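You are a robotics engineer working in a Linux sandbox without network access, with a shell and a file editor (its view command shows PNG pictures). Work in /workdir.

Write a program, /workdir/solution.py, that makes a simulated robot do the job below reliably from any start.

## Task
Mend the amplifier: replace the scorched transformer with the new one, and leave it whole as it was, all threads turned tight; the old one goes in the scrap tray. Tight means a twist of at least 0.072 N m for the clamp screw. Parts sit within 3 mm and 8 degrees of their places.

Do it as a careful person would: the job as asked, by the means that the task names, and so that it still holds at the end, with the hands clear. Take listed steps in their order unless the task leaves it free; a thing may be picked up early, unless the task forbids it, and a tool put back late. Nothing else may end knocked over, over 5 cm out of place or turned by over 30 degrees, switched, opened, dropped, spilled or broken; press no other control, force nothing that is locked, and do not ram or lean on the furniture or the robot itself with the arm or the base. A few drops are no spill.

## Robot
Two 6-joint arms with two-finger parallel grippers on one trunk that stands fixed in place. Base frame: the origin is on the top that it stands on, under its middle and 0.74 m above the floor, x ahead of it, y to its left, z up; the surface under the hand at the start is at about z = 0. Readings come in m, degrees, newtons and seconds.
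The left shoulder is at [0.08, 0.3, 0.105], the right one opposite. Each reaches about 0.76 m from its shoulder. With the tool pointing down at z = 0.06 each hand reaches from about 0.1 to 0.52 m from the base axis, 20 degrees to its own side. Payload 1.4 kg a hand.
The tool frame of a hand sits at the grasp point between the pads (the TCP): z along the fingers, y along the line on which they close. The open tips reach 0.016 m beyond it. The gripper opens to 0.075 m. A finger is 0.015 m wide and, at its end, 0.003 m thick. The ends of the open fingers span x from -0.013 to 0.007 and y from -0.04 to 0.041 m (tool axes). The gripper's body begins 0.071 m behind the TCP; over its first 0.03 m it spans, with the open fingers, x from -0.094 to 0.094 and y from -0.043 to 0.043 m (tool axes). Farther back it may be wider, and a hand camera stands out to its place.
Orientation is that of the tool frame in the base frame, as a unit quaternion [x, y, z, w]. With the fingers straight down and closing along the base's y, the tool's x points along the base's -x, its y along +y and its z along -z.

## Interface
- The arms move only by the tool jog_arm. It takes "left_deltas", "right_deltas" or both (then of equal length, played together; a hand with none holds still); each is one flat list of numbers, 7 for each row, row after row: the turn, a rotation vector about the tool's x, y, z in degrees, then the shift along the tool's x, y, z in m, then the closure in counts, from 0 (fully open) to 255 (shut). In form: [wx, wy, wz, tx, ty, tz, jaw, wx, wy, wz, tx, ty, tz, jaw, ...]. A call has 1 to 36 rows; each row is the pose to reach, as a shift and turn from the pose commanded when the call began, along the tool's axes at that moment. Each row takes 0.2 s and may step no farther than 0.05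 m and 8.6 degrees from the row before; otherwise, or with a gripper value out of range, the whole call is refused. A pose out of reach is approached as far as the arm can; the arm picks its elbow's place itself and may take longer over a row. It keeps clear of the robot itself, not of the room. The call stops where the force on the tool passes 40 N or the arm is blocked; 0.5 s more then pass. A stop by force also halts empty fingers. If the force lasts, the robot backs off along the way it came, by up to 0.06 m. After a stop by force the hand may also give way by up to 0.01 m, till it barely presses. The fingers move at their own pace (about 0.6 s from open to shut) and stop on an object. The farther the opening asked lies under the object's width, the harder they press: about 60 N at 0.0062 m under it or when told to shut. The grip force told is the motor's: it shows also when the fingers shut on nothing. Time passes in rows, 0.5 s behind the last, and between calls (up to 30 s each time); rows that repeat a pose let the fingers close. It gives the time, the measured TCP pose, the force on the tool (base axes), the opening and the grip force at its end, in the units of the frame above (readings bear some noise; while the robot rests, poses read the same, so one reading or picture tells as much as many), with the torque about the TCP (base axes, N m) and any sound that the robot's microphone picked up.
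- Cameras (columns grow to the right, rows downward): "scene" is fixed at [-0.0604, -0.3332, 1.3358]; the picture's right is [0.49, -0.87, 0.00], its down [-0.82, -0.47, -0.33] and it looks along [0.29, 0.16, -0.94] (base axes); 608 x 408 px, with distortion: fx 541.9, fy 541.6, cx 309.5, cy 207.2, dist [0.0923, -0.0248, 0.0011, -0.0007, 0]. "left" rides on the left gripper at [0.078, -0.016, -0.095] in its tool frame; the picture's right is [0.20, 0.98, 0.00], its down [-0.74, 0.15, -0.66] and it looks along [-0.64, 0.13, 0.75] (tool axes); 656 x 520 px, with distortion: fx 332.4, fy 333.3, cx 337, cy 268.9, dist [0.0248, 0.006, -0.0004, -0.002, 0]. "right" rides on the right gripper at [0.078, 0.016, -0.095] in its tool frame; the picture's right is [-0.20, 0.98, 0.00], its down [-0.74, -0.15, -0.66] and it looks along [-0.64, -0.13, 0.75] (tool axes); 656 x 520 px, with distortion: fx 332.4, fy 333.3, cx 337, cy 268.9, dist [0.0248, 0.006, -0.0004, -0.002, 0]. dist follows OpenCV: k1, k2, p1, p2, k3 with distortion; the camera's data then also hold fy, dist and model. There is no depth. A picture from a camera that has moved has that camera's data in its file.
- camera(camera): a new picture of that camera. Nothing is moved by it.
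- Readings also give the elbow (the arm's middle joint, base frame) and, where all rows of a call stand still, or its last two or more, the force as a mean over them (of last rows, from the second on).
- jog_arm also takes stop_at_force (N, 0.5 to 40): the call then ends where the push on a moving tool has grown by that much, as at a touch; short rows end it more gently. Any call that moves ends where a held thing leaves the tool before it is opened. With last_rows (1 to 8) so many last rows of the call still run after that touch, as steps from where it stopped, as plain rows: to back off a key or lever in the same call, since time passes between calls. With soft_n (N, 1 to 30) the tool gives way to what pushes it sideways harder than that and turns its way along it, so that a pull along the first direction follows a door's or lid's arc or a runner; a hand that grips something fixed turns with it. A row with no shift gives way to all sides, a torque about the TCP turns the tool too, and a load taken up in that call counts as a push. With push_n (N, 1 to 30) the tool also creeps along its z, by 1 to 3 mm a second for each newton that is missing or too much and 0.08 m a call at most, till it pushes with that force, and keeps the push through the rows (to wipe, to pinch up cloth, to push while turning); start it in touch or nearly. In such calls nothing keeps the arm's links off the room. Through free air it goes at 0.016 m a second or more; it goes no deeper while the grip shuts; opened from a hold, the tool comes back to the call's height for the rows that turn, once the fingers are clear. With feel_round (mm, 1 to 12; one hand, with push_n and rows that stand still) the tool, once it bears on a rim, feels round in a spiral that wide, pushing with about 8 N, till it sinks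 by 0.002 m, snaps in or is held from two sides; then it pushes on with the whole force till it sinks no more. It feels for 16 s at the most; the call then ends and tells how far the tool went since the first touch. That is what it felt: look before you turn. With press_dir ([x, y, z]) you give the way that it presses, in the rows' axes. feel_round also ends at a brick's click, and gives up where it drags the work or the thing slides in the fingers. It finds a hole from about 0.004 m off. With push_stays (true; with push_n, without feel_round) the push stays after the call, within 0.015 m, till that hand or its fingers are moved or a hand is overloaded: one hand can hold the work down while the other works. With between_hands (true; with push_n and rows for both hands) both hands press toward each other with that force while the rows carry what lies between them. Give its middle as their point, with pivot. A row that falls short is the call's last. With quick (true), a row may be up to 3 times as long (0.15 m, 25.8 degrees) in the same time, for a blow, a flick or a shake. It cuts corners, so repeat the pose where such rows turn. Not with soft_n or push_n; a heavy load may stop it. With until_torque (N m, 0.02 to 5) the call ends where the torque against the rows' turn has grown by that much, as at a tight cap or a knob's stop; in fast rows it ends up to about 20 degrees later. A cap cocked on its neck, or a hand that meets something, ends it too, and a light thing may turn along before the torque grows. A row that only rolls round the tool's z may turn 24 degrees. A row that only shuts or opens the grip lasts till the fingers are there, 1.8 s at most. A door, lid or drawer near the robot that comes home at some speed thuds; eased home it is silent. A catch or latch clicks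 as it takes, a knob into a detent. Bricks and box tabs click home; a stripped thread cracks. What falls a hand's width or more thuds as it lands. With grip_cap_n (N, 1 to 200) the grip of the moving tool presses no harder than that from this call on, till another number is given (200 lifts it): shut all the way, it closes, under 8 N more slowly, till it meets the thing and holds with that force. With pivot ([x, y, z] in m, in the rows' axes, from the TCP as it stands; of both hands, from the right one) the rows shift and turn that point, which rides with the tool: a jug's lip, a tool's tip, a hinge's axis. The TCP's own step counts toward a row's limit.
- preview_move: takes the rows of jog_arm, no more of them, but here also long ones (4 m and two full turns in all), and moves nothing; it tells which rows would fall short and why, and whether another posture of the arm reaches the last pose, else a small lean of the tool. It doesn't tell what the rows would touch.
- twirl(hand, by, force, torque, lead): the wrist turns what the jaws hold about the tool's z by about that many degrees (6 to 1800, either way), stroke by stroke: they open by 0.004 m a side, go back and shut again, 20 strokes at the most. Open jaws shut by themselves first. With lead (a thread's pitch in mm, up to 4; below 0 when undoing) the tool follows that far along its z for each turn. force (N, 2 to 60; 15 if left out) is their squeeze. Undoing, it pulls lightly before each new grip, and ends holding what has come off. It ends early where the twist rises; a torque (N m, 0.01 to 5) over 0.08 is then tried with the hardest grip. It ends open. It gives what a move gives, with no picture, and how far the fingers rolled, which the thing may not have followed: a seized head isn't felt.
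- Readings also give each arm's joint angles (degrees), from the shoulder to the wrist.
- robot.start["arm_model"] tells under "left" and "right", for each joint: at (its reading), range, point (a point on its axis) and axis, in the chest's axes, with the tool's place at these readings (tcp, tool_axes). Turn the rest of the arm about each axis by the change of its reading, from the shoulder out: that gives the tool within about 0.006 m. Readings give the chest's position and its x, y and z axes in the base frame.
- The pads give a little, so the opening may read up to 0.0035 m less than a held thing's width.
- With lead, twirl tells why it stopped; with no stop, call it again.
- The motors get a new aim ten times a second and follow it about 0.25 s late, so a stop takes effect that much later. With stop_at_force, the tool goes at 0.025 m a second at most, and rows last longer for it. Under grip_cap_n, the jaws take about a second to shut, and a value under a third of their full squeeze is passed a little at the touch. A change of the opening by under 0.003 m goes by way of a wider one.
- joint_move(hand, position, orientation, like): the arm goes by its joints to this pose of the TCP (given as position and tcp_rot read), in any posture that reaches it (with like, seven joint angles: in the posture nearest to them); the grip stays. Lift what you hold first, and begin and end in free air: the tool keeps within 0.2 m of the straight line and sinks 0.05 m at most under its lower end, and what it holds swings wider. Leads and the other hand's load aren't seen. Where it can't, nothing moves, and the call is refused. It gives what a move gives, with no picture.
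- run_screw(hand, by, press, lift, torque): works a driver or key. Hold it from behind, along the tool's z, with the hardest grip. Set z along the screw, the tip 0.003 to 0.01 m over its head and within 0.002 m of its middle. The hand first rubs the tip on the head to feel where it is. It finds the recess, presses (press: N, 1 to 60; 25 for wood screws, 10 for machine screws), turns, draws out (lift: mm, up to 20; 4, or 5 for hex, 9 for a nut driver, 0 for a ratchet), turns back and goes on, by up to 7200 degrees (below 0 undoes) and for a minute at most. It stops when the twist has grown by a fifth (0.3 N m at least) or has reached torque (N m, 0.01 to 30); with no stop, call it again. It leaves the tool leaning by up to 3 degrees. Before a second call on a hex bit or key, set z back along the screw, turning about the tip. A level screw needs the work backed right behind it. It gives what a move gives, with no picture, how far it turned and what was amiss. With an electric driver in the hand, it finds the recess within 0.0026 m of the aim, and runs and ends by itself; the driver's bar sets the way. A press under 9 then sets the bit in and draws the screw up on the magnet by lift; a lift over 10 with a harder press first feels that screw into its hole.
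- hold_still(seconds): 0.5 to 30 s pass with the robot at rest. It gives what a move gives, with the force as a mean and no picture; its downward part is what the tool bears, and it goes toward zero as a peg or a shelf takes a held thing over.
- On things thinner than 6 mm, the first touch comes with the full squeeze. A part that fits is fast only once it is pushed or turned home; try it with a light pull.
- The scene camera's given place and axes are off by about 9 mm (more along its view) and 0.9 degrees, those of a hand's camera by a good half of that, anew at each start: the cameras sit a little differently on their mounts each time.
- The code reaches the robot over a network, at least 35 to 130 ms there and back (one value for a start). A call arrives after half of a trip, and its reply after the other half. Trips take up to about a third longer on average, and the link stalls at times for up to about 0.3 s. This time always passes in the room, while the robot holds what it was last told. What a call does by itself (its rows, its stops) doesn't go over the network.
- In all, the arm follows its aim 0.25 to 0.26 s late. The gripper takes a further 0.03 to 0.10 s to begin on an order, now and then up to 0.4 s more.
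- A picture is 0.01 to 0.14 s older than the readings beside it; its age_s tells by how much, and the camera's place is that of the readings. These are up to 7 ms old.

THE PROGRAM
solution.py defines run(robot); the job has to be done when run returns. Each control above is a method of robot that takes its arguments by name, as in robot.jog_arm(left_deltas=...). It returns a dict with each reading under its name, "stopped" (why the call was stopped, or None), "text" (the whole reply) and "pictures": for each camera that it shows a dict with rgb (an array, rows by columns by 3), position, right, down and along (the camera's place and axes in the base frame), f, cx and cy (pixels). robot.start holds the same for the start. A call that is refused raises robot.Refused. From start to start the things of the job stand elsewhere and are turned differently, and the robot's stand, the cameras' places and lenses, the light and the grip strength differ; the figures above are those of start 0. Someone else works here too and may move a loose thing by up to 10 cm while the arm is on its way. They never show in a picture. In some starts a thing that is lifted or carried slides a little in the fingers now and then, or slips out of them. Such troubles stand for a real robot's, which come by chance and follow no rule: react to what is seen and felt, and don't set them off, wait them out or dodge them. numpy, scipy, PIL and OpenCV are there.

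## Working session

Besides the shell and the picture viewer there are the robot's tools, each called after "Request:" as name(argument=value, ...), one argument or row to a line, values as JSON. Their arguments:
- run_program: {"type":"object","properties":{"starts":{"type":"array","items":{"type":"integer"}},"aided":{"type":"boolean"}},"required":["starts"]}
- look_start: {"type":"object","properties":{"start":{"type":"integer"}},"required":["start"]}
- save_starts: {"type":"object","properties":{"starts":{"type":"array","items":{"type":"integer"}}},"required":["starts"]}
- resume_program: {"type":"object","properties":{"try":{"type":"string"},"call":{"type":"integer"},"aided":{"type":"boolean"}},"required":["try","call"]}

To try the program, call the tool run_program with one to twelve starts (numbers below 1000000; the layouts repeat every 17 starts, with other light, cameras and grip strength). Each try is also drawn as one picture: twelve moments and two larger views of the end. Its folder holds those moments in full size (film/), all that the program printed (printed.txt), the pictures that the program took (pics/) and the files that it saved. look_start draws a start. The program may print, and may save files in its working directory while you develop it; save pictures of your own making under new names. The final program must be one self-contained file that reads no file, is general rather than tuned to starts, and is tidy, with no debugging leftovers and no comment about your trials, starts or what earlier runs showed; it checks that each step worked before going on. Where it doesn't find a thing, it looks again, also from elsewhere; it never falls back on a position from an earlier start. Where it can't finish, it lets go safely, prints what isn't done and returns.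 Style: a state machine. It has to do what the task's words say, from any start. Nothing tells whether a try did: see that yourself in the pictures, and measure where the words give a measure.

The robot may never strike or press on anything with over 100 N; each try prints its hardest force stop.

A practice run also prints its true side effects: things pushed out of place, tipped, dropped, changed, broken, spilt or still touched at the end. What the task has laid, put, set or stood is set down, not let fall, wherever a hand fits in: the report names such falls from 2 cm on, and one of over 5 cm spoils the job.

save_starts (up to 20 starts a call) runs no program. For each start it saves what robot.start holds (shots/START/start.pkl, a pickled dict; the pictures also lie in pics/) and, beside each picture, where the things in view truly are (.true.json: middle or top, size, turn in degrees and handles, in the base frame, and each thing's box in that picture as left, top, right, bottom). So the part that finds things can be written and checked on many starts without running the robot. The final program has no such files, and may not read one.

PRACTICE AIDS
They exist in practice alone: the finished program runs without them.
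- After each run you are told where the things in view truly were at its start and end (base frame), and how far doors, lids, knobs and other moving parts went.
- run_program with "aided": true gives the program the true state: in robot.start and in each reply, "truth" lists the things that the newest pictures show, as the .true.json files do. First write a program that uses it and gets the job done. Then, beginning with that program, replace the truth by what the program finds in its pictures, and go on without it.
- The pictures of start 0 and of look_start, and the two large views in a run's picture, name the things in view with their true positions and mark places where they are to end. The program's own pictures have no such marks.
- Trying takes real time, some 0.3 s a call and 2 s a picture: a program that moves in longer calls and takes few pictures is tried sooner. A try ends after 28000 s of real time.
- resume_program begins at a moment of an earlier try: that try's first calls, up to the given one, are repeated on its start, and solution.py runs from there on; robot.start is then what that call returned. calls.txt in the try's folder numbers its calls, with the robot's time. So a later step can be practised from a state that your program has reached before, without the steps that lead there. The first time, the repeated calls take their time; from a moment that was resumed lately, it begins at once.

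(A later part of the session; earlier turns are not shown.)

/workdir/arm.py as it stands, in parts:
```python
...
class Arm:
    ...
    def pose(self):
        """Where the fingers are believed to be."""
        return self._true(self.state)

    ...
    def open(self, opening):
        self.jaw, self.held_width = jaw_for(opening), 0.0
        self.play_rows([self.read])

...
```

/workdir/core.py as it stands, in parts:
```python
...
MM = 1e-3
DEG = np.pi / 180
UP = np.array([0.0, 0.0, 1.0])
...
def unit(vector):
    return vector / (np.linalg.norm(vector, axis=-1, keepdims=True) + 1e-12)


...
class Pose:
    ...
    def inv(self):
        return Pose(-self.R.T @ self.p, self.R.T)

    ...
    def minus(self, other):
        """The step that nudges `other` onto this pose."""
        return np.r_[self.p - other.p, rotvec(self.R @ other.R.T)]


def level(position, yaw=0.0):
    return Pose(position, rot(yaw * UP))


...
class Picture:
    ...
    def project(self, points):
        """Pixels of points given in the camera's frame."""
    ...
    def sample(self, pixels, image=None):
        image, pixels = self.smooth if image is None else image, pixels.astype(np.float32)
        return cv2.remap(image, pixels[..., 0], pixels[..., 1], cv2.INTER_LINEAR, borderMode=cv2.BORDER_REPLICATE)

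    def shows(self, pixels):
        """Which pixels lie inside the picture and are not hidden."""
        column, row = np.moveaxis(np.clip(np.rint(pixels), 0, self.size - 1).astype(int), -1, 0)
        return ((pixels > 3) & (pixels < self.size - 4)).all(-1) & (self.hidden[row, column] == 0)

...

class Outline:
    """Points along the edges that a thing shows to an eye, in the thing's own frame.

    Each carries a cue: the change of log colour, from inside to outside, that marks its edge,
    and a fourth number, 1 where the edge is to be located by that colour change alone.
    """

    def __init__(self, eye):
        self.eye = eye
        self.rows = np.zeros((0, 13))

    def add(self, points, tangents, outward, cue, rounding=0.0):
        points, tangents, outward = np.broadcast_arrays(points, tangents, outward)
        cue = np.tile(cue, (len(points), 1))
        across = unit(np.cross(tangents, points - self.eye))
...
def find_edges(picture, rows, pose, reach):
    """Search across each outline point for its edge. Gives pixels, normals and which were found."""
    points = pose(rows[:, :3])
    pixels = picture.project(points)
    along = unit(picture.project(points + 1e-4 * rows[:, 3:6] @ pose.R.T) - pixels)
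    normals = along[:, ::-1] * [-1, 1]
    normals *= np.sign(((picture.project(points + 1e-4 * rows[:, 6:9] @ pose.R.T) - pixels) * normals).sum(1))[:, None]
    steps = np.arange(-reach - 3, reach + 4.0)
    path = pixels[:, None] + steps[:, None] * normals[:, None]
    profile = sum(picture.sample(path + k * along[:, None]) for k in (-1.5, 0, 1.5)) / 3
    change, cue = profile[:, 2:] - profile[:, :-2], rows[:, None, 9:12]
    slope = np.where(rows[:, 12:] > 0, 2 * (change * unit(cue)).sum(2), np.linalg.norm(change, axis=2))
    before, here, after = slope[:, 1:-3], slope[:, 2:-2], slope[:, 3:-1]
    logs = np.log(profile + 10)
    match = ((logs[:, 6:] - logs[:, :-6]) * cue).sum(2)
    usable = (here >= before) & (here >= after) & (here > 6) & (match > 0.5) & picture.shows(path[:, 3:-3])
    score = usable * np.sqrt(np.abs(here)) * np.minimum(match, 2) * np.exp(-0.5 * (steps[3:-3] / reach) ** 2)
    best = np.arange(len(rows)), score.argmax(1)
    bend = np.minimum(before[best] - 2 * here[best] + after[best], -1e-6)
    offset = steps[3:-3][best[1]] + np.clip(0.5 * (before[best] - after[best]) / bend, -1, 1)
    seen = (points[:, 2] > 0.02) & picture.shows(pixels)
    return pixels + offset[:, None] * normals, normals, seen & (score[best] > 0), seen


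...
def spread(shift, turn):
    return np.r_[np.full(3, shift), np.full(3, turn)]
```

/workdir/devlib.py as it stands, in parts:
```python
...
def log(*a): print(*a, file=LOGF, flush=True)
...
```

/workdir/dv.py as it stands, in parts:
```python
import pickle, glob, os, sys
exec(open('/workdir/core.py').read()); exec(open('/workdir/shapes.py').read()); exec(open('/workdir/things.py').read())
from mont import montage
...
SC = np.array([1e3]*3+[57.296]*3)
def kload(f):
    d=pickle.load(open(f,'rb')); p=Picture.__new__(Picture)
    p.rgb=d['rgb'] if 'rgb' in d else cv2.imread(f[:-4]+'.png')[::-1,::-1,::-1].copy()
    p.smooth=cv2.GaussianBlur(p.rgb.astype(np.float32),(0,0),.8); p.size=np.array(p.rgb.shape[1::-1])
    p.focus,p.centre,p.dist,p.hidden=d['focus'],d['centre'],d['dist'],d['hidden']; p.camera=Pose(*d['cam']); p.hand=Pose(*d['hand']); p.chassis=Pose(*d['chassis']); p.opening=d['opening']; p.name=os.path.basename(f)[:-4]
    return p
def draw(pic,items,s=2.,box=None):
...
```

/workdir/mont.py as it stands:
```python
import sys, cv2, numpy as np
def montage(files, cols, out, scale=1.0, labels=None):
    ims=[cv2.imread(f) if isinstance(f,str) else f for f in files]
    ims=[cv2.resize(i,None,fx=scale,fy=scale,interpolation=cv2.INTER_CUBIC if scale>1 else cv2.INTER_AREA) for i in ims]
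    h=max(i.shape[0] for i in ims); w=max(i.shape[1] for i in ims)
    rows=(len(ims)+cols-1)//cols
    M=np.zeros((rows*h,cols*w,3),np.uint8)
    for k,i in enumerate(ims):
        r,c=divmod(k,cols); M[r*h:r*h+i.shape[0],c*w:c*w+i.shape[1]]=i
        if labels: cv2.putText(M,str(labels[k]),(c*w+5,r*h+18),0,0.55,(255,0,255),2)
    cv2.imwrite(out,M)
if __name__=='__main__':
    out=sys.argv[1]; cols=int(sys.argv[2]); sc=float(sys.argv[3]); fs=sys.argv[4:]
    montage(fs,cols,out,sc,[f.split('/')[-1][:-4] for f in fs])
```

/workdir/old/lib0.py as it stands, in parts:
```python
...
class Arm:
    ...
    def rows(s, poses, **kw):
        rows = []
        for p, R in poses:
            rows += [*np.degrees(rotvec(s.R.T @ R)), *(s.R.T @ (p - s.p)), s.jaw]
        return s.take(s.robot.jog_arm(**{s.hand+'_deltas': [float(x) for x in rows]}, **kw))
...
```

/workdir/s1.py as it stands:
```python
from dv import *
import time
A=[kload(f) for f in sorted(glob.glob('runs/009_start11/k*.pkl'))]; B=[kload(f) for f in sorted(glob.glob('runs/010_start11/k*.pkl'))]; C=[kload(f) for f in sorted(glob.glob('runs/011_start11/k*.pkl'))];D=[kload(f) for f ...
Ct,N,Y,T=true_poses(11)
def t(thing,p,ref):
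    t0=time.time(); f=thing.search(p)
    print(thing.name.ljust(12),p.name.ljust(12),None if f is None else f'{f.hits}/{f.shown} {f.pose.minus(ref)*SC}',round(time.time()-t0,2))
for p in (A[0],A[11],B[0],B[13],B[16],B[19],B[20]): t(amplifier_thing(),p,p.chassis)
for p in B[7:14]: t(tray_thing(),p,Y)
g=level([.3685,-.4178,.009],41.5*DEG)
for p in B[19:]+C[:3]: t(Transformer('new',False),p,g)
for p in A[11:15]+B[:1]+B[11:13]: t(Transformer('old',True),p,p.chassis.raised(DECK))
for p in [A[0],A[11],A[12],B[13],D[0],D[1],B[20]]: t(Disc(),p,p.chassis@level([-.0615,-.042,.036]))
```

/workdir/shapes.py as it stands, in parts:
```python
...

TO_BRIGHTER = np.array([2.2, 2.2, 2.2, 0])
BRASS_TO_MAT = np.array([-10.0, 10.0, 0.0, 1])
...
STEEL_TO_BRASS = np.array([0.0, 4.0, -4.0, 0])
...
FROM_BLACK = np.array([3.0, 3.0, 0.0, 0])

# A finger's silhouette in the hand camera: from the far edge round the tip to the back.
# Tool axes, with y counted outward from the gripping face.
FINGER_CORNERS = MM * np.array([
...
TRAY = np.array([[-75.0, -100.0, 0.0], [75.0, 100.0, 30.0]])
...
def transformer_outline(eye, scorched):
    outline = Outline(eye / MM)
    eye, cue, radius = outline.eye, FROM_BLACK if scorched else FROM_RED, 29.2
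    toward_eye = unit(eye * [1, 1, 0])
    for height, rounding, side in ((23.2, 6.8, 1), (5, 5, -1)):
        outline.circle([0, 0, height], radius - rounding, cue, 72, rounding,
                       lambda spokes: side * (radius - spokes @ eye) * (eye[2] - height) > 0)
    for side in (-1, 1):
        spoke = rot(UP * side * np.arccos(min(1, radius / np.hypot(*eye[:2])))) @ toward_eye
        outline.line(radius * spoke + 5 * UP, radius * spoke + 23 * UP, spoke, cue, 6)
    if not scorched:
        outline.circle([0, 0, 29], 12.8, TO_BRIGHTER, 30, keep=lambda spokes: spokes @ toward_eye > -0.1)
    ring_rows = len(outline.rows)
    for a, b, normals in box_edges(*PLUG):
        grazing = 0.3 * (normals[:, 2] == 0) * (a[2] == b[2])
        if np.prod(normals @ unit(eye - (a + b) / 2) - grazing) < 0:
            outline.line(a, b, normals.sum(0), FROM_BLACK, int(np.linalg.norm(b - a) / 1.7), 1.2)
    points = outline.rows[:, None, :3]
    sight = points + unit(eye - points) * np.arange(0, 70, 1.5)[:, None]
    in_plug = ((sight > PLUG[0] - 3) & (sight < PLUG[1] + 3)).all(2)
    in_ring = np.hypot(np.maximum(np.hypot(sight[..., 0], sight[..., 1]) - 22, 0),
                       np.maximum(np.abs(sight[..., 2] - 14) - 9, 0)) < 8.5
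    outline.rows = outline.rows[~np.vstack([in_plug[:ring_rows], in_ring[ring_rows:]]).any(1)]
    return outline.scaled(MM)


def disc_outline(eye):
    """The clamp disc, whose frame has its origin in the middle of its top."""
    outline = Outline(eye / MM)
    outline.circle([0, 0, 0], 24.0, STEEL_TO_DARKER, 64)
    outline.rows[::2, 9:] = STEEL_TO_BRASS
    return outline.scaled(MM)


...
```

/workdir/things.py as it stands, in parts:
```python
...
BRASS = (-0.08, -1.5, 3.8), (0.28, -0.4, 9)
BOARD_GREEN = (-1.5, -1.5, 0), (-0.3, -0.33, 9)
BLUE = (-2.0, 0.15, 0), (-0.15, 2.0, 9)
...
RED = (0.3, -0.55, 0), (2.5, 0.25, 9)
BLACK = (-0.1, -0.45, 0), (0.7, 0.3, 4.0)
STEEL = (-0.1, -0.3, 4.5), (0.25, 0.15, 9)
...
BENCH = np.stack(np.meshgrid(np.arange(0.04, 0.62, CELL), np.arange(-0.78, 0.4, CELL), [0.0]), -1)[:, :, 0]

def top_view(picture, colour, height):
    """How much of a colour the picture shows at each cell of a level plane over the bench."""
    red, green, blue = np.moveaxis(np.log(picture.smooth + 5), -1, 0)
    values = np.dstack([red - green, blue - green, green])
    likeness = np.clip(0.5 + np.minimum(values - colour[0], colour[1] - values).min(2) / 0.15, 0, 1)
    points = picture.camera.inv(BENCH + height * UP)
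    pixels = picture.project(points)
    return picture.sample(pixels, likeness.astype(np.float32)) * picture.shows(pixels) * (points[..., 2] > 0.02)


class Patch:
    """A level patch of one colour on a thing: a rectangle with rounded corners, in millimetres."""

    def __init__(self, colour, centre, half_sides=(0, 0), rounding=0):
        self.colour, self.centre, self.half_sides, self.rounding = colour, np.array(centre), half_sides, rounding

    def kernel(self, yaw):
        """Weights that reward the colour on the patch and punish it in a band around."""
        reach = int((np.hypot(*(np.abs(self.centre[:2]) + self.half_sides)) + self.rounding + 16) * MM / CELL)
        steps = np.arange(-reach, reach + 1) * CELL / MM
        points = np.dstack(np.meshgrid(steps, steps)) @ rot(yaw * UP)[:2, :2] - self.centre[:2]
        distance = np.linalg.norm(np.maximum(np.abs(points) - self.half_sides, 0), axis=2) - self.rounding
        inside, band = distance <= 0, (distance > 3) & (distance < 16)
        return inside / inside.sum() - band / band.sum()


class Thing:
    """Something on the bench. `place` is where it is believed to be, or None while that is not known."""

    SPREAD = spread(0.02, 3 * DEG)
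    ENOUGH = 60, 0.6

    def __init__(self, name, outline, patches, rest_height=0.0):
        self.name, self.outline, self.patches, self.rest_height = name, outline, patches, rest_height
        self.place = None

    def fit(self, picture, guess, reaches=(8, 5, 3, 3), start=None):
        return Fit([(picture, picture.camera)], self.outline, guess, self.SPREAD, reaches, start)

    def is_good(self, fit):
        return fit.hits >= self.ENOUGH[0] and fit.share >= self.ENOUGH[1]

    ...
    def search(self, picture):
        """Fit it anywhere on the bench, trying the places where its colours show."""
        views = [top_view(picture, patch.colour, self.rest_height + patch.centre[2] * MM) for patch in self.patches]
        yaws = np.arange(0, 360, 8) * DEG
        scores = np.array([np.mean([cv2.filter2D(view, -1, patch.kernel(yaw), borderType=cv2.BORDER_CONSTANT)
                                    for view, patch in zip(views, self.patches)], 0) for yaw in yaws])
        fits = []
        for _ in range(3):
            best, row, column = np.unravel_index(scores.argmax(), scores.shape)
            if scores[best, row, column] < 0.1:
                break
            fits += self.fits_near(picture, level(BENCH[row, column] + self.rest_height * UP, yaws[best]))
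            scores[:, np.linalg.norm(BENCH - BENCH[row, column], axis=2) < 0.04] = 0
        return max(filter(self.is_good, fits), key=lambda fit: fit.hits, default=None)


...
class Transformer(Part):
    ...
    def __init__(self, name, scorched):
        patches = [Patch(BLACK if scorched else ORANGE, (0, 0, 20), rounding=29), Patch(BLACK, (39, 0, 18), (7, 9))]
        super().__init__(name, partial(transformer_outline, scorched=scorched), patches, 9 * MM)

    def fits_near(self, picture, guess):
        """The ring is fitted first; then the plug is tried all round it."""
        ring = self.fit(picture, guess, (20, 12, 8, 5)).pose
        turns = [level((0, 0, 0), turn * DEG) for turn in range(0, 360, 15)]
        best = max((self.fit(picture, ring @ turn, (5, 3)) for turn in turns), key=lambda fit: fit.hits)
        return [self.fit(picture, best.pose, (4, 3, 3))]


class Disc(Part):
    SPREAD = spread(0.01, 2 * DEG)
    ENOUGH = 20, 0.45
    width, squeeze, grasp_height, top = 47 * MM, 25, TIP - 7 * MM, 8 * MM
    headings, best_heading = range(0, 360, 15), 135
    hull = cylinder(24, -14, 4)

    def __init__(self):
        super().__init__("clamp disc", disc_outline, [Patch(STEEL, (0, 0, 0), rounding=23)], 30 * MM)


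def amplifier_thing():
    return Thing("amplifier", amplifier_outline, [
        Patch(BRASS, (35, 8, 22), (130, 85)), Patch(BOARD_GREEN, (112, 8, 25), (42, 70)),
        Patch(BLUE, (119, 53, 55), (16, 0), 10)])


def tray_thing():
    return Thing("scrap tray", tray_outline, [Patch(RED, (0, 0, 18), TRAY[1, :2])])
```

View /workdir/view/a.png

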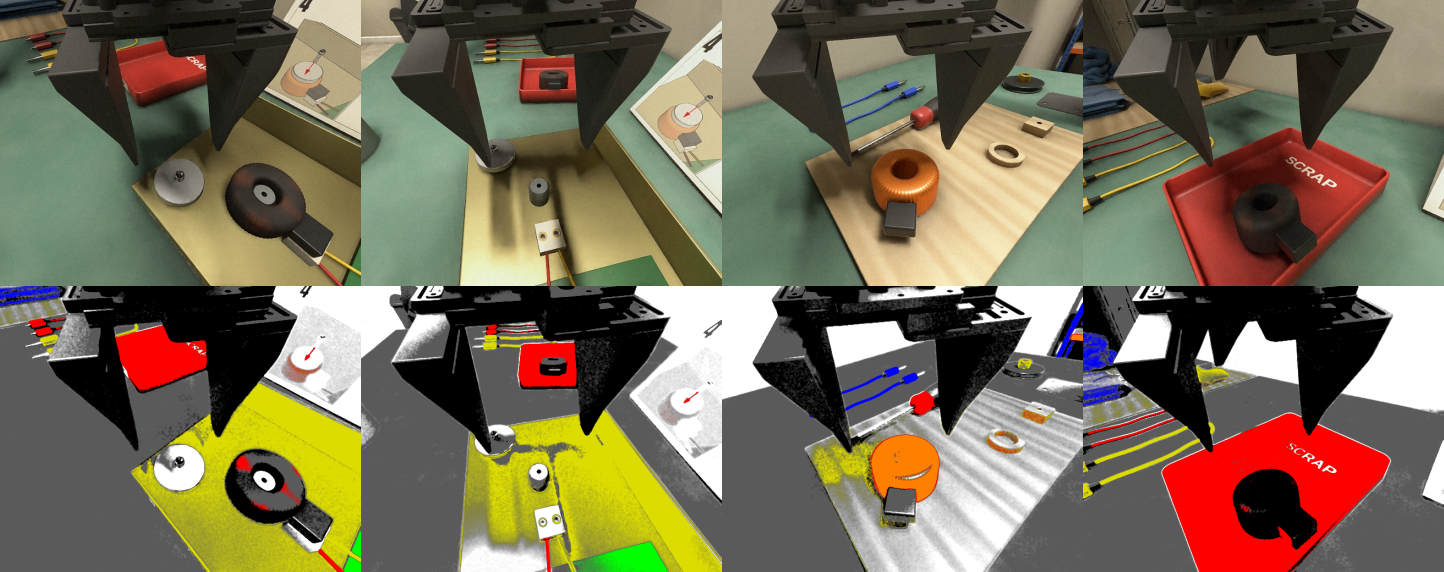

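```bash
cd /workdir && python3 - <<'EOF'
s=open('things.py').read()
s=s.replace("BLACK = (-0.1, -0.45, 0), (0.7, 0.3, 4.0)","BLACK = (-0.1, -0.3, 0), (0.7, 0.3, 4.55)")
a=s.index('def top_view'); b=s.index('class Patch')
s=s[:a]+'''def likeness(picture, colour, points):
    """How much of a colour, from 0 to 1, the picture shows at each point of a grid in space."""
    points = picture.camera.inv(points)
    pixels = picture.project(points)
    red, green, blue = np.moveaxis(np.log(picture.sample(pixels) + 5), -1, 0)
    values = np.dstack([red - green, blue - green, green])
    amount = np.clip(0.5 + np.minimum(values - colour[0], colour[1] - values).min(2) / 0.15, 0, 1)
    return amount * picture.shows(pixels) * (points[..., 2] > 0.02)


'''+s[b:]
s=s.replace("views = [top_view(picture, patch.colour, self.rest_height + patch.centre[2] * MM) for patch in self.patches]",
"""views = [likeness(picture, patch.colour, BENCH + (self.rest_height + patch.centre[2] * MM) * UP)
                 for patch in self.patches]""")
a=s.index('        """The ring is fitted first'); b=s.index('class Disc')
s=s[:a]+'''        """The ring is fitted first; then the plug is tried wherever something black stands out from it."""
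        ring = self.fit(picture, guess, (30, 20, 12, 8, 5)).pose
        turns = [ring @ level((0, 0, 0), turn * DEG) for turn in range(0, 360, 3)]
        top = MM * np.mgrid[34:47:3, -8:9:2, 21:22].reshape(3, -1).T
        beside = MM * np.mgrid[34:47:3, -14:15:28, 21:22].reshape(3, -1).T
        score = (likeness(picture, BLACK, np.array([turn(top) for turn in turns])).mean(1)
                 - 0.5 * likeness(picture, BLACK, np.array([turn(beside) for turn in turns])).mean(1))
        fits = []
        for _ in range(5):
            best = score.argmax()
            fits.append(self.fit(picture, turns[best]))
            score[np.arange(best - 2, best + 3) % len(score)] = -1
        return fits


'''+s[b:]
s=s.replace('''def tray_thing():
    return Thing("scrap tray", tray_outline, [Patch(RED, (0, 0, 18), TRAY[1, :2])])
''','''class Tray(Thing):
    SPREAD = np.r_[0.03, 0.03, 0.003, 1.5 * DEG, 1.5 * DEG, 10 * DEG]
    ENOUGH = 50, 0.78

    def __init__(self):
        super().__init__("scrap tray", tray_outline, [Patch(RED, (0, 0, 18), TRAY[1, :2])])

    def fits_near(self, picture, guess):
        """With part of it out of view, its long and short sides are easily mixed up."""
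        tray = self.fit(picture, guess, (30, 20, 12, 8, 5, 3, 3))
        offset = (TRAY[1, 1] - TRAY[1, 0]) * MM
        others = [tray.pose @ level((x, y, 0), 90 * DEG) for x in (-offset, offset) for y in (-offset, offset)]
        return [tray] + [self.fit(picture, level(other.p * [1, 1, 0], other.yaw), (30, 20, 12, 8, 5, 3, 3))
                         for other in others]
''')
s=s.replace('''def amplifier_thing():
    return Thing("amplifier", amplifier_outline, [
        Patch(BRASS, (35, 8, 22), (130, 85)), Patch(BOARD_GREEN, (112, 8, 25), (42, 70)),
        Patch(BLUE, (119, 53, 55), (16, 0), 10)])
''','''class Amplifier(Thing):
    SPREAD = spread(0.02, 3 * DEG)
    ENOUGH = 45, 0.6

    def __init__(self):
        super().__init__("amplifier", amplifier_outline, [
            Patch(BRASS, (35, 8, 22), (130, 85)), Patch(BOARD_GREEN, (112, 8, 25), (42, 70)),
            Patch(BLUE, (119, 53, 55), (16, 0), 10)])
''')
s=s.replace('''    SPREAD = spread(0.02, 3 * DEG)
    ENOUGH = 60, 0.6
''','''    SPREAD = ENOUGH = None
''')
open('things.py','w').write(s)
s=open('job.py').read()
s=s.replace('amplifier_thing()','Amplifier()').replace('tray_thing()','Tray()')
open('job.py','w').write(s)
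EOF
sed -i 's/amplifier_thing()/Amplifier()/; s/tray_thing()/Tray()/' s1.py; python3 s1.py | grep -v '^ampl\|^clamp'; sh mk
```

```text
scrap tray   k07_lift100  None 0.33
scrap tray   k08_tray     None 0.32
scrap tray   k09_tray     113/114 [ -7.57   5.24   3.28  -0.19  -0.31 179.52] 0.32
scrap tray   k10_trayd    112/113 [ -8.01   5.81   3.1    0.03  -0.34 179.6 ] 0.35
scrap tray   k11_rel      110/111 [-8.61  5.38  2.6   0.15 -0.07 -0.22] 0.33
scrap tray   k12_up       111/115 [-8.98  5.57  1.74 -0.12  0.01 -0.22] 0.32
scrap tray   k13_seat     None 0.3
new          k19_seat     None 0.38
new          k20_new      132/133 [ 0.93 -0.42 -1.54 -1.4  -0.8   0.25] 0.37
new          k21_new      133/133 [ 0.71 -0.17 -1.48 -1.77 -0.68  0.26] 0.37
new          k22_new      120/120 [-0.67 -1.16 -1.98 -2.36  0.68 -0.48] 0.37
new          k23_new      99/125 [-1.17 -0.15 -1.86 -2.17  1.84 -7.93] 0.37
new          k24_new      131/132 [ 1.28  0.29 -1.15 -0.84 -1.09  0.26] 0.37
new          k25_new      130/132 [ 0.41  0.9  -0.47 -0.48 -0.56  0.11] 0.37
new          k26_new      88/124 [ 0.01 -0.59 -1.2  -0.71 -0.1  -4.17] 0.41
new          k00_h45      None 0.42
new          k01_h35      101/125 [-1.38 -1.15 -2.13 -2.19  1.78 -5.38] 0.41
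new          k02_h0       123/128 [-1.07 -0.35 -1.92 -1.94  1.71  0.2 ] 0.4
old          k11_parked   108/111 [ 0.48 -0.65  0.96 -0.2  -0.83 -0.21] 0.38
old          k12_bare     96/108 [ 0.66 -0.38  0.88  0.74 -0.2  -0.3 ] 0.4
old          k13_bare2    99/107 [ 0.38 -0.66  1.22 -0.91  0.34 -0.76] 0.4
old          k14_lean     66/84 [ -69.13  486.    -24.68   -3.16   -7.86 -143.03] 0.41
old          k00_above    96/106 [ 0.44 -0.87  1.15 -0.24 -0.29 -0.25] 0.42
old          k11_rel      65/99 [ 62.43 242.76  -8.7  -10.95   0.46 -13.37] 0.42
old          k12_up       70/106 [ 62.35 243.91  -9.29 -10.77   0.43 -13.47] 0.41
```

```bash
cd /workdir && python3 - <<'EOF'
s=open('things.py').read()
a=s.index('        fits = []\n        for _ in range(5):'); b=s.index('class Disc')
s=s[:a]+'''        tries = [self.fit(picture, turns[best], (3, 3)) for best in np.argsort(-score)[:18]]
        return [self.fit(picture, max(tries, key=lambda fit: fit.hits).pose, (4, 3, 3))]


'''+s[b:]
s=s.replace("range(0, 360, 3)]","range(0, 360, 2)]")
s=s.replace('''        return fit.hits >= self.ENOUGH[0] and fit.share >= self.ENOUGH[1]''','''        return fit.hits >= self.ENOUGH[0] and fit.share >= self.ENOUGH[1] and fit.pose.p[2] > -0.02''')
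open('things.py','w').write(s)
EOF
python3 s1.py | grep -v '^ampl\|^clamp\|^scrap'; cat > s3.py <<'EOF'
from dv import *
g=level([.3685,-.4178,.009],41.5*DEG); N=Transformer('new',False); O=Transformer('old',True)
ims=[]
for f in ('runs/010_start11/k23_new.pkl','runs/010_start11/k26_new.pkl','runs/011_start11/k00_h45.pkl','runs/011_start11/k01_h35.pkl'):
    p=kload(f); ft=N.fit(p,g); print(ft.hits,ft.shown,ft.pose.minus(g)*SC); ims.append(draw(p,[(N.outline,ft.pose)],2,(200,200,440,480)))
for f in ('runs/010_start11/k11_rel.pkl','runs/010_start11/k12_up.pkl'):
    p=kload(f); ft=O.search(p); ims.append(draw(p,[(O.outline,ft.pose)],2,(200,200,440,480)))
montage(ims,3,'view/a.png',.85)
EOF
python3 s3.py
```

```text
new          k19_seat     None 0.59
new          k20_new      132/133 [ 0.93 -0.42 -1.54 -1.4  -0.8   0.25] 0.58
new          k21_new      133/133 [ 0.72 -0.17 -1.49 -1.78 -0.68  0.26] 0.58
new          k22_new      120/120 [-0.67 -1.16 -1.99 -2.37  0.69 -0.49] 0.59
new          k23_new      102/129 [-1.18 -0.15 -1.86 -2.11  1.97 -3.59] 0.56
new          k24_new      131/132 [ 1.28  0.29 -1.16 -0.83 -1.09  0.27] 0.58
new          k25_new      130/132 [ 0.41  0.9  -0.46 -0.48 -0.56  0.11] 0.57
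new          k26_new      101/124 [ 0.08 -0.53 -1.14 -0.68 -0.17  0.1 ] 0.59
new          k00_h45      None 0.56
new          k01_h35      106/125 [-1.37 -1.13 -2.09 -2.19  1.87 -3.77] 0.57
new          k02_h0       101/124 [-1.09 -0.33 -1.92 -1.98  1.85 -3.28] 0.57
old          k11_parked   108/111 [ 0.48 -0.65  0.96 -0.18 -0.83 -0.2 ] 0.56
old          k12_bare     96/108 [ 0.66 -0.37  0.88  0.74 -0.2  -0.3 ] 0.57
old          k13_bare2    99/107 [ 0.37 -0.67  1.22 -0.92  0.36 -0.77] 0.61
old          k14_lean     None 0.61
old          k00_above    96/106 [ 0.44 -0.88  1.15 -0.25 -0.28 -0.25] 0.61
old          k11_rel      65/99 [ 62.44 242.76  -8.7  -10.95   0.46 -13.36] 0.6
old          k12_up       None 0.57
117 129 [-1.17 -0.17 -1.88 -2.06  1.91  0.26]
101 124 [ 0.07 -0.53 -1.14 -0.66 -0.15  0.11]
116 129 [-1.38 -0.68 -2.42 -2.31  2.    0.56]
117 129 [-1.38 -1.17 -2.13 -2.19  1.86  0.34]Traceback (most recent call last):
  File "/workdir/s3.py", line 7, in <module>
    p=kload(f); ft=O.search(p); ims.append(draw(p,[(O.outline,ft.pose)],2,(200,200,440,480)))
                                                              ^^^^^^^
AttributeError: 'NoneType' object has no attribute 'pose'
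```

View /workdir/view/a.png

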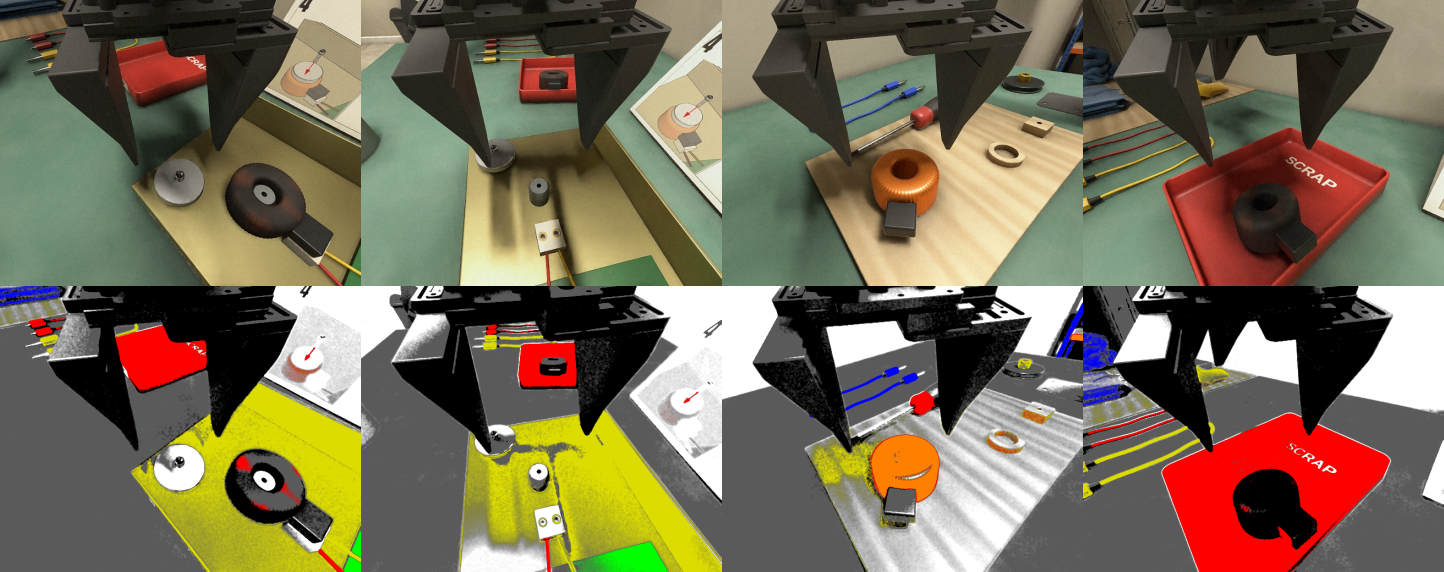

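```bash
cd /workdir && cat > s3.py <<'EOF'
from dv import *
g=level([.3685,-.4178,.009],41.5*DEG); N=Transformer('new',False); O=Transformer('old',True)
ims=[]
for f in ('runs/010_start11/k23_new.pkl','runs/010_start11/k26_new.pkl','runs/011_start11/k00_h45.pkl'):
    p=kload(f); ft=N.fit(p,g); ims.append(draw(p,[(N.outline,ft.pose)],2,(200,200,440,480)))
    print([int(v) for v in p.sample(p.project((p.camera.inv@ft.pose)([[[.04,0,.021]]])))[0,0]])
p=kload('runs/010_start11/k11_rel.pkl'); o=O.search(p).pose; ims.append(draw(p,[(O.outline,o)],2,(200,200,440,480)))
p=kload('runs/010_start11/k12_up.pkl'); ft=O.fit(p,o); print(ft.hits,ft.shown); ims.append(draw(p,[(O.outline,ft.pose)],2,(200,200,440,480)))
montage(ims,5,'view/a.png',.62)
EOF
python3 s3.py
```

```text
[140, 133, 123]
[77, 73, 69]
[126, 118, 109]
69 106
```

View /workdir/view/a.png

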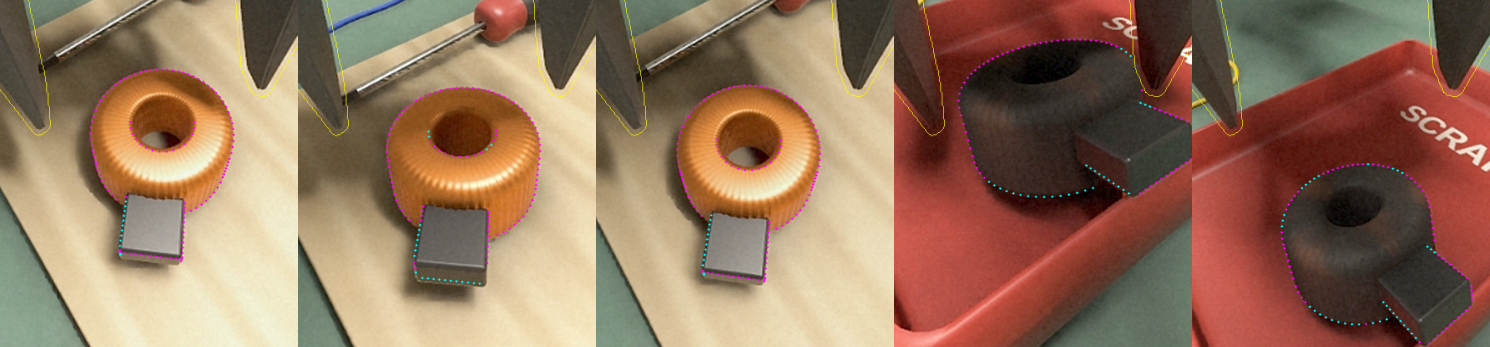

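```bash
cd /workdir && python3 - <<'EOF'
s=open('core.py').read()
s=s.replace('''class Outline:
    """Points along the edges that a thing shows to an eye, in the thing's own frame.

    Each carries a cue: the change of log colour, from inside to outside, that marks its edge,
    and a fourth number, 1 where the edge is to be located by that colour change alone.
    """
''','''def edge_cue(change, other_change=(0, 0, 0), by_colour=False):
    """What marks an edge: either of two changes of log colour, from its inside to its outside.

    With `by_colour` the edge is located by the first change alone, so that shadows don't shift it.
    """
    return np.r_[change, other_change, by_colour]


class Outline:
    """Points along the edges that a thing shows to an eye, in the thing's own frame.

    Each row holds a point, the edge's direction, the outward direction and the edge's cue.
    """
''').replace("np.zeros((0, 13))","np.zeros((0, 16))")
s=s.replace('''    change, cue = profile[:, 2:] - profile[:, :-2], rows[:, None, 9:12]
    slope = np.where(rows[:, 12:] > 0, 2 * (change * unit(cue)).sum(2), np.linalg.norm(change, axis=2))
''','''    change, cues = profile[:, 2:] - profile[:, :-2], rows[:, 9:15].reshape(-1, 2, 3)
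    slope = np.where(rows[:, 15:] > 0, 2 * (change * unit(cues[:, :1])).sum(2), np.linalg.norm(change, axis=2))
''').replace("match = ((logs[:, 6:] - logs[:, :-6]) * cue).sum(2)","match = ((logs[:, 6:] - logs[:, :-6]) @ cues.swapaxes(1, 2)).max(2)")
open('core.py','w').write(s)
s=open('shapes.py').read()
a=s.index('TO_BRIGHTER ='); b=s.index("\n# A finger's silhouette")
s=s[:a]+'''TO_BRIGHTER = edge_cue((2.2, 2.2, 2.2))
TO_BLUE = edge_cue((-3.3, 0, 3.3))
BRASS_TO_MAT = edge_cue((-10, 10, 0), by_colour=True)
BOARD_TO_BRASS = edge_cue((5, -5, 0))
FROM_STEEL = edge_cue((0, 0, -3.3), (0, 4, -4))
FROM_RED = edge_cue((-5, 5, 0), by_colour=True)
FROM_PLUG = edge_cue((3, 3, 0), (2, 2, -4))
FROM_SCORCHED = edge_cue((3, 3, 0), (4, -4, 0))
'''+s[b:]
s=s.replace("FROM_BLACK if scorched","FROM_SCORCHED if scorched").replace("normals.sum(0), FROM_BLACK","normals.sum(0), FROM_PLUG")
s=s.replace("STEEL_TO_DARKER, 64)\n    outline.rows[::2, 9:] = STEEL_TO_BRASS","FROM_STEEL, 64)")
open('shapes.py','w').write(s)
s=open('things.py').read()
s=s.replace("BLACK = (-0.1, -0.3, 0), (0.7, 0.3, 4.55)","BLACK = (-0.1, -0.45, 0), (0.7, 0.3, 4.45)\nGREY = (-0.09, -0.22, 0), (0.24, 0.15, 9)")
s=s.replace("Patch(BLACK, (39","Patch(GREY, (39").replace("likeness(picture, BLACK,","likeness(picture, GREY,").replace("something black stands","something grey stands")
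open('things.py','w').write(s)
EOF
python3 s1.py | grep -v '^ampl\|^scrap'; sh mk
```

```text
new          k19_seat     56/56 [-1.1   2.31  1.44 -0.8  -0.66 -0.29] 0.55
new          k20_new      132/133 [ 0.93 -0.42 -1.54 -1.4  -0.8   0.25] 0.55
new          k21_new      133/133 [ 0.72 -0.17 -1.49 -1.78 -0.68  0.26] 0.55
new          k22_new      120/120 [-0.67 -1.16 -1.99 -2.37  0.69 -0.49] 0.55
new          k23_new      117/129 [-1.2  -0.19 -1.91 -2.07  1.96  0.32] 0.54
new          k24_new      131/132 [ 1.28  0.29 -1.15 -0.84 -1.1   0.27] 0.54
new          k25_new      130/132 [ 0.41  0.9  -0.46 -0.48 -0.56  0.11] 0.54
new          k26_new      104/124 [ 0.1  -0.52 -1.12 -0.68 -0.21  0.07] 0.54
new          k00_h45      116/129 [-1.38 -0.68 -2.42 -2.32  1.99  0.54] 0.54
new          k01_h35      117/129 [-1.39 -1.19 -2.14 -2.22  1.88  0.34] 0.55
new          k02_h0       123/128 [-1.07 -0.35 -1.92 -1.93  1.71  0.2 ] 0.55
old          k11_parked   108/111 [ 0.48 -0.65  0.96 -0.18 -0.83 -0.2 ] 0.52
old          k12_bare     97/108 [ 0.66 -0.37  0.87  0.75 -0.21 -0.31] 0.52
old          k13_bare2    99/107 [ 0.37 -0.67  1.22 -0.92  0.36 -0.77] 0.52
old          k14_lean     94/107 [ 0.93 -0.91  1.19 -0.11 -0.45 -0.64] 0.52
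old          k00_above    97/106 [ 0.44 -0.89  1.16 -0.26 -0.28 -0.25] 0.52
old          k11_rel      76/99 [ 62.43 242.75  -8.67 -10.94   0.61 -13.43] 0.51
old          k12_up       91/107 [ 62.42 244.05  -9.39 -10.61   0.59 -13.48] 0.51
clamp disc   k00_above    64/64 [ 46.52 -58.15  23.16   0.3    0.67  85.99] 0.11
clamp disc   k11_parked   63/64 [ 1.99  0.77 -2.18 -0.07  0.27 85.97] 0.11
clamp disc   k12_bare     None 0.11
clamp disc   k13_seat     None 0.11
clamp disc   k00_h40      64/64 [ 2.66  1.18 -1.47 -0.49 -0.1  85.87] 0.11
clamp disc   k01_h18      58/64 [ 2.08  1.7  -0.37  0.19  0.14 85.87] 0.11
clamp disc   k20_new      None 0.11
```

Request:
run_program(
  starts=[1,4,9],
  aided=true,
)

```text
start 1: the program ran to its end; ended at 36 s after 29 calls; force stops 0; side effects: none; picture: runs/015_start1/film.png
truly, at the start (base frame, m): amplifier chassis middle [0.283, -0.12, 0.031], turned -86.0 degrees; new transformer middle [0.366, -0.371, 0.024], turned -11.0 degrees; clamp disc middle [0.272, -0.086, 0.053], turned -86.0 degrees; clamp screw middle [0.272, -0.086, 0.052], turned -86.0 degrees; scorched transformer middle [0.273, -0.095, 0.037], turned -86.0 degrees; yellow test lead middle [0.32, 0.32, 0.003]; spares board middle [0.32, -0.387, 0.011], turned -90.0 degrees; red test lead middle [0.319, 0.43, 0.003]; cross screwdriver middle [0.32, -0.449, 0.024], turned 0.0 degrees; yellow plug middle [0.196, 0.293, 0.007], turned -90.0 degrees; scrap tray middle [0.293, 0.129, 0.015], turned -91.0 degrees; leaflet middle [0.58, -0.145, 0.133], turned -90.0 degrees; blue test lead middle [0.319, -0.61, 0.003]; yellow polishing cloth middle [0.519, 0.61, 0.017], its own corners [[0.501, 0.616, 0.001], [0.475, 0.54, 0.001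], [0.579, 0.601, 0.001], [0.61, 0.663, 0.001]], 22% lying open; blue plug middle [0.196, -0.637, 0.007], turned -90.0 degrees; drive drum middle [0.03, -0.445, 0.013], turned -86.0 degrees
truly, at the end (base frame, m): amplifier chassis middle [0.283, -0.12, 0.031], turned -86.0 degrees; new transformer middle [0.366, -0.371, 0.024], turned -11.0 degrees; clamp disc middle [0.272, -0.086, 0.053], turned -86.0 degrees; clamp screw middle [0.272, -0.086, 0.052], turned -86.0 degrees; scorched transformer middle [0.273, -0.095, 0.037], turned -86.0 degrees; scrap top [0.293, 0.129, 0.004], turned -91.0 degrees; red test lead middle [0.319, 0.43, 0.003]; spares board middle [0.32, -0.387, 0.011], turned -90.0 degrees; yellow test lead middle [0.32, 0.32, 0.003]; cross screwdriver middle [0.32, -0.449, 0.024], turned 0.0 degrees; yellow plug middle [0.196, 0.293, 0.007], turned -90.0 degrees; yellow polishing cloth middle [0.519, 0.61, 0.017], its own corners [[0.501, 0.616, 0.001], [0.475, 0.54, 0.001], [0.579, 0.601, 0.001], [0.61, 0.663, 0.001]], 22% lying open; leaflet middle [0.58, -0.145, 0.133], turned -90.0 degrees; scrap tray middle [0.293, 0.129, 0.015], turned -91.0 degrees; blue test lead middle [0.319, -0.61, 0.003]; drive drum middle [0.03, -0.445, 0.013], turned -86.0 degrees
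The amplifier is mended.

start 4: the program ran to its end; ended at 33 s after 27 calls; force stops 0; side effects: none; picture: runs/015_start4/film.png
truly, at the start (base frame, m): amplifier chassis middle [0.268, -0.073, 0.031], turned -43.0 degrees; new transformer middle [0.412, -0.305, 0.024], turned 11.0 degrees; clamp disc middle [0.237, -0.055, 0.053], turned -43.0 degrees; scorched transformer middle [0.244, -0.061, 0.037], turned -43.0 degrees; scrap top [0.365, 0.206, 0.004], turned -99.0 degrees; spares board middle [0.371, -0.352, 0.011], turned -95.0 degrees; yellow test lead middle [0.37, 0.37, 0.003]; scrap tray middle [0.365, 0.206, 0.015], turned -99.0 degrees; cross screwdriver middle [0.366, -0.414, 0.024], turned -5.0 degrees; yellow plug middle [0.246, 0.343, 0.007], turned -90.0 degrees; yellow plug middle [0.246, 0.397, 0.007], turned -90.0 degrees; red test lead middle [0.369, 0.48, 0.003]; red plug middle [0.256, 0.453, 0.007], turned -90.0 degrees; red plug middle [0.256, 0.507, 0.007], turned -90.0 degrees; blue test lead middle [0.369, -0.56, 0.003]; blue plug middle [0.246, -0.533, 0.007], turned -90.0 degrees
truly, at the end (base frame, m): amplifier chassis middle [0.268, -0.073, 0.031], turned -43.0 degrees; new transformer middle [0.412, -0.305, 0.024], turned 11.0 degrees; clamp disc middle [0.237, -0.055, 0.053], turned -43.0 degrees; scorched transformer middle [0.244, -0.061, 0.037], turned -43.0 degrees; scrap top [0.365, 0.206, 0.004], turned -99.0 degrees; yellow test lead middle [0.37, 0.37, 0.003]; red test lead middle [0.369, 0.48, 0.003]; spares board middle [0.371, -0.352, 0.011], turned -95.0 degrees; yellow plug middle [0.246, 0.397, 0.007], turned -90.0 degrees; red plug middle [0.256, 0.453, 0.007], turned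 -90.0 degrees; cross screwdriver middle [0.366, -0.414, 0.024], turned -5.0 degrees; yellow plug middle [0.246, 0.343, 0.007], turned -90.0 degrees; red plug middle [0.256, 0.507, 0.007], turned -90.0 degrees; scrap tray middle [0.365, 0.206, 0.015], turned -99.0 degrees; blue plug middle [0.246, -0.533, 0.007], turned -90.0 degrees; drive drum middle [0.08, -0.395, 0.013], turned -86.0 degrees
The amplifier is mended.

start 9: the program ran to its end; ended at 26 s after 21 calls; force stops 0; side effects: none; picture: runs/015_start9/film.png
truly, at the start (base frame, m): amplifier chassis middle [0.377, -0.118, 0.031], turned -89.0 degrees; clamp disc middle [0.368, -0.083, 0.053], turned -89.0 degrees; scorched transformer middle [0.369, -0.093, 0.037], turned -89.0 degrees; scrap top [0.299, 0.14, 0.004], turned -71.0 degrees; yellow test lead middle [0.32, 0.32, 0.003]; spares board middle [0.301, -0.398, 0.011], turned -99.0 degrees; red test lead middle [0.319, 0.43, 0.003]; scrap tray middle [0.299, 0.14, 0.015], turned -71.0 degrees; cross screwdriver middle [0.291, -0.459, 0.024], turned -9.0 degrees; yellow plug middle [0.196, 0.293, 0.007], turned -90.0 degrees; leaflet middle [0.589, -0.164, 0.133], turned -89.0 degrees; yellow plug middle [0.196, 0.347, 0.007], turned -90.0 degrees; blue test lead middle [0.319, -0.61, 0.003]; yellow polishing cloth middle [0.519, 0.61, 0.017], its own corners [[0.501, 0.616, 0.001], [0.475, 0.54, 0.001], [0.579, 0.601, 0.001], [0.61, 0.663, 0.001]], 22% lying open; blue plug middle [0.196, -0.583, 0.007], turned -90.0 degrees; blue plug middle [0.196, -0.637, 0.007], turned -90.0 degrees
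truly, at the end (base frame, m): amplifier chassis middle [0.377, -0.118, 0.031], turned -89.0 degrees; new transformer middle [0.216, -0.119, 0.015], turned 8.0 degrees; clamp disc middle [0.368, -0.083, 0.053], turned -89.0 degrees; scorched transformer middle [0.369, -0.093, 0.037], turned -89.0 degrees; scrap top [0.299, 0.14, 0.004], turned -71.0 degrees; red test lead middle [0.319, 0.43, 0.003]; spares board middle [0.301, -0.398, 0.011], turned -99.0 degrees; yellow test lead middle [0.32, 0.32, 0.003]; cross screwdriver middle [0.291, -0.459, 0.024], turned -9.0 degrees; yellow plug middle [0.196, 0.347, 0.007], turned -90.0 degrees; yellow plug middle [0.196, 0.293, 0.007], turned -90.0 degrees; yellow polishing cloth middle [0.519, 0.61, 0.017], its own corners [[0.501, 0.616, 0.001], [0.475, 0.54, 0.001], [0.579, 0.601, 0.001], [0.61, 0.663, 0.001]], 22% lying open; scrap tray middle [0.299, 0.14, 0.015], turned -71.0 degrees; leaflet middle [0.589, -0.164, 0.133], turned -89.0 degrees; blue plug middle [0.196, -0.583, 0.007], turned -90.0 degrees; blue test lead middle [0.319, -0.61, 0.003]
The amplifier is mended.
```

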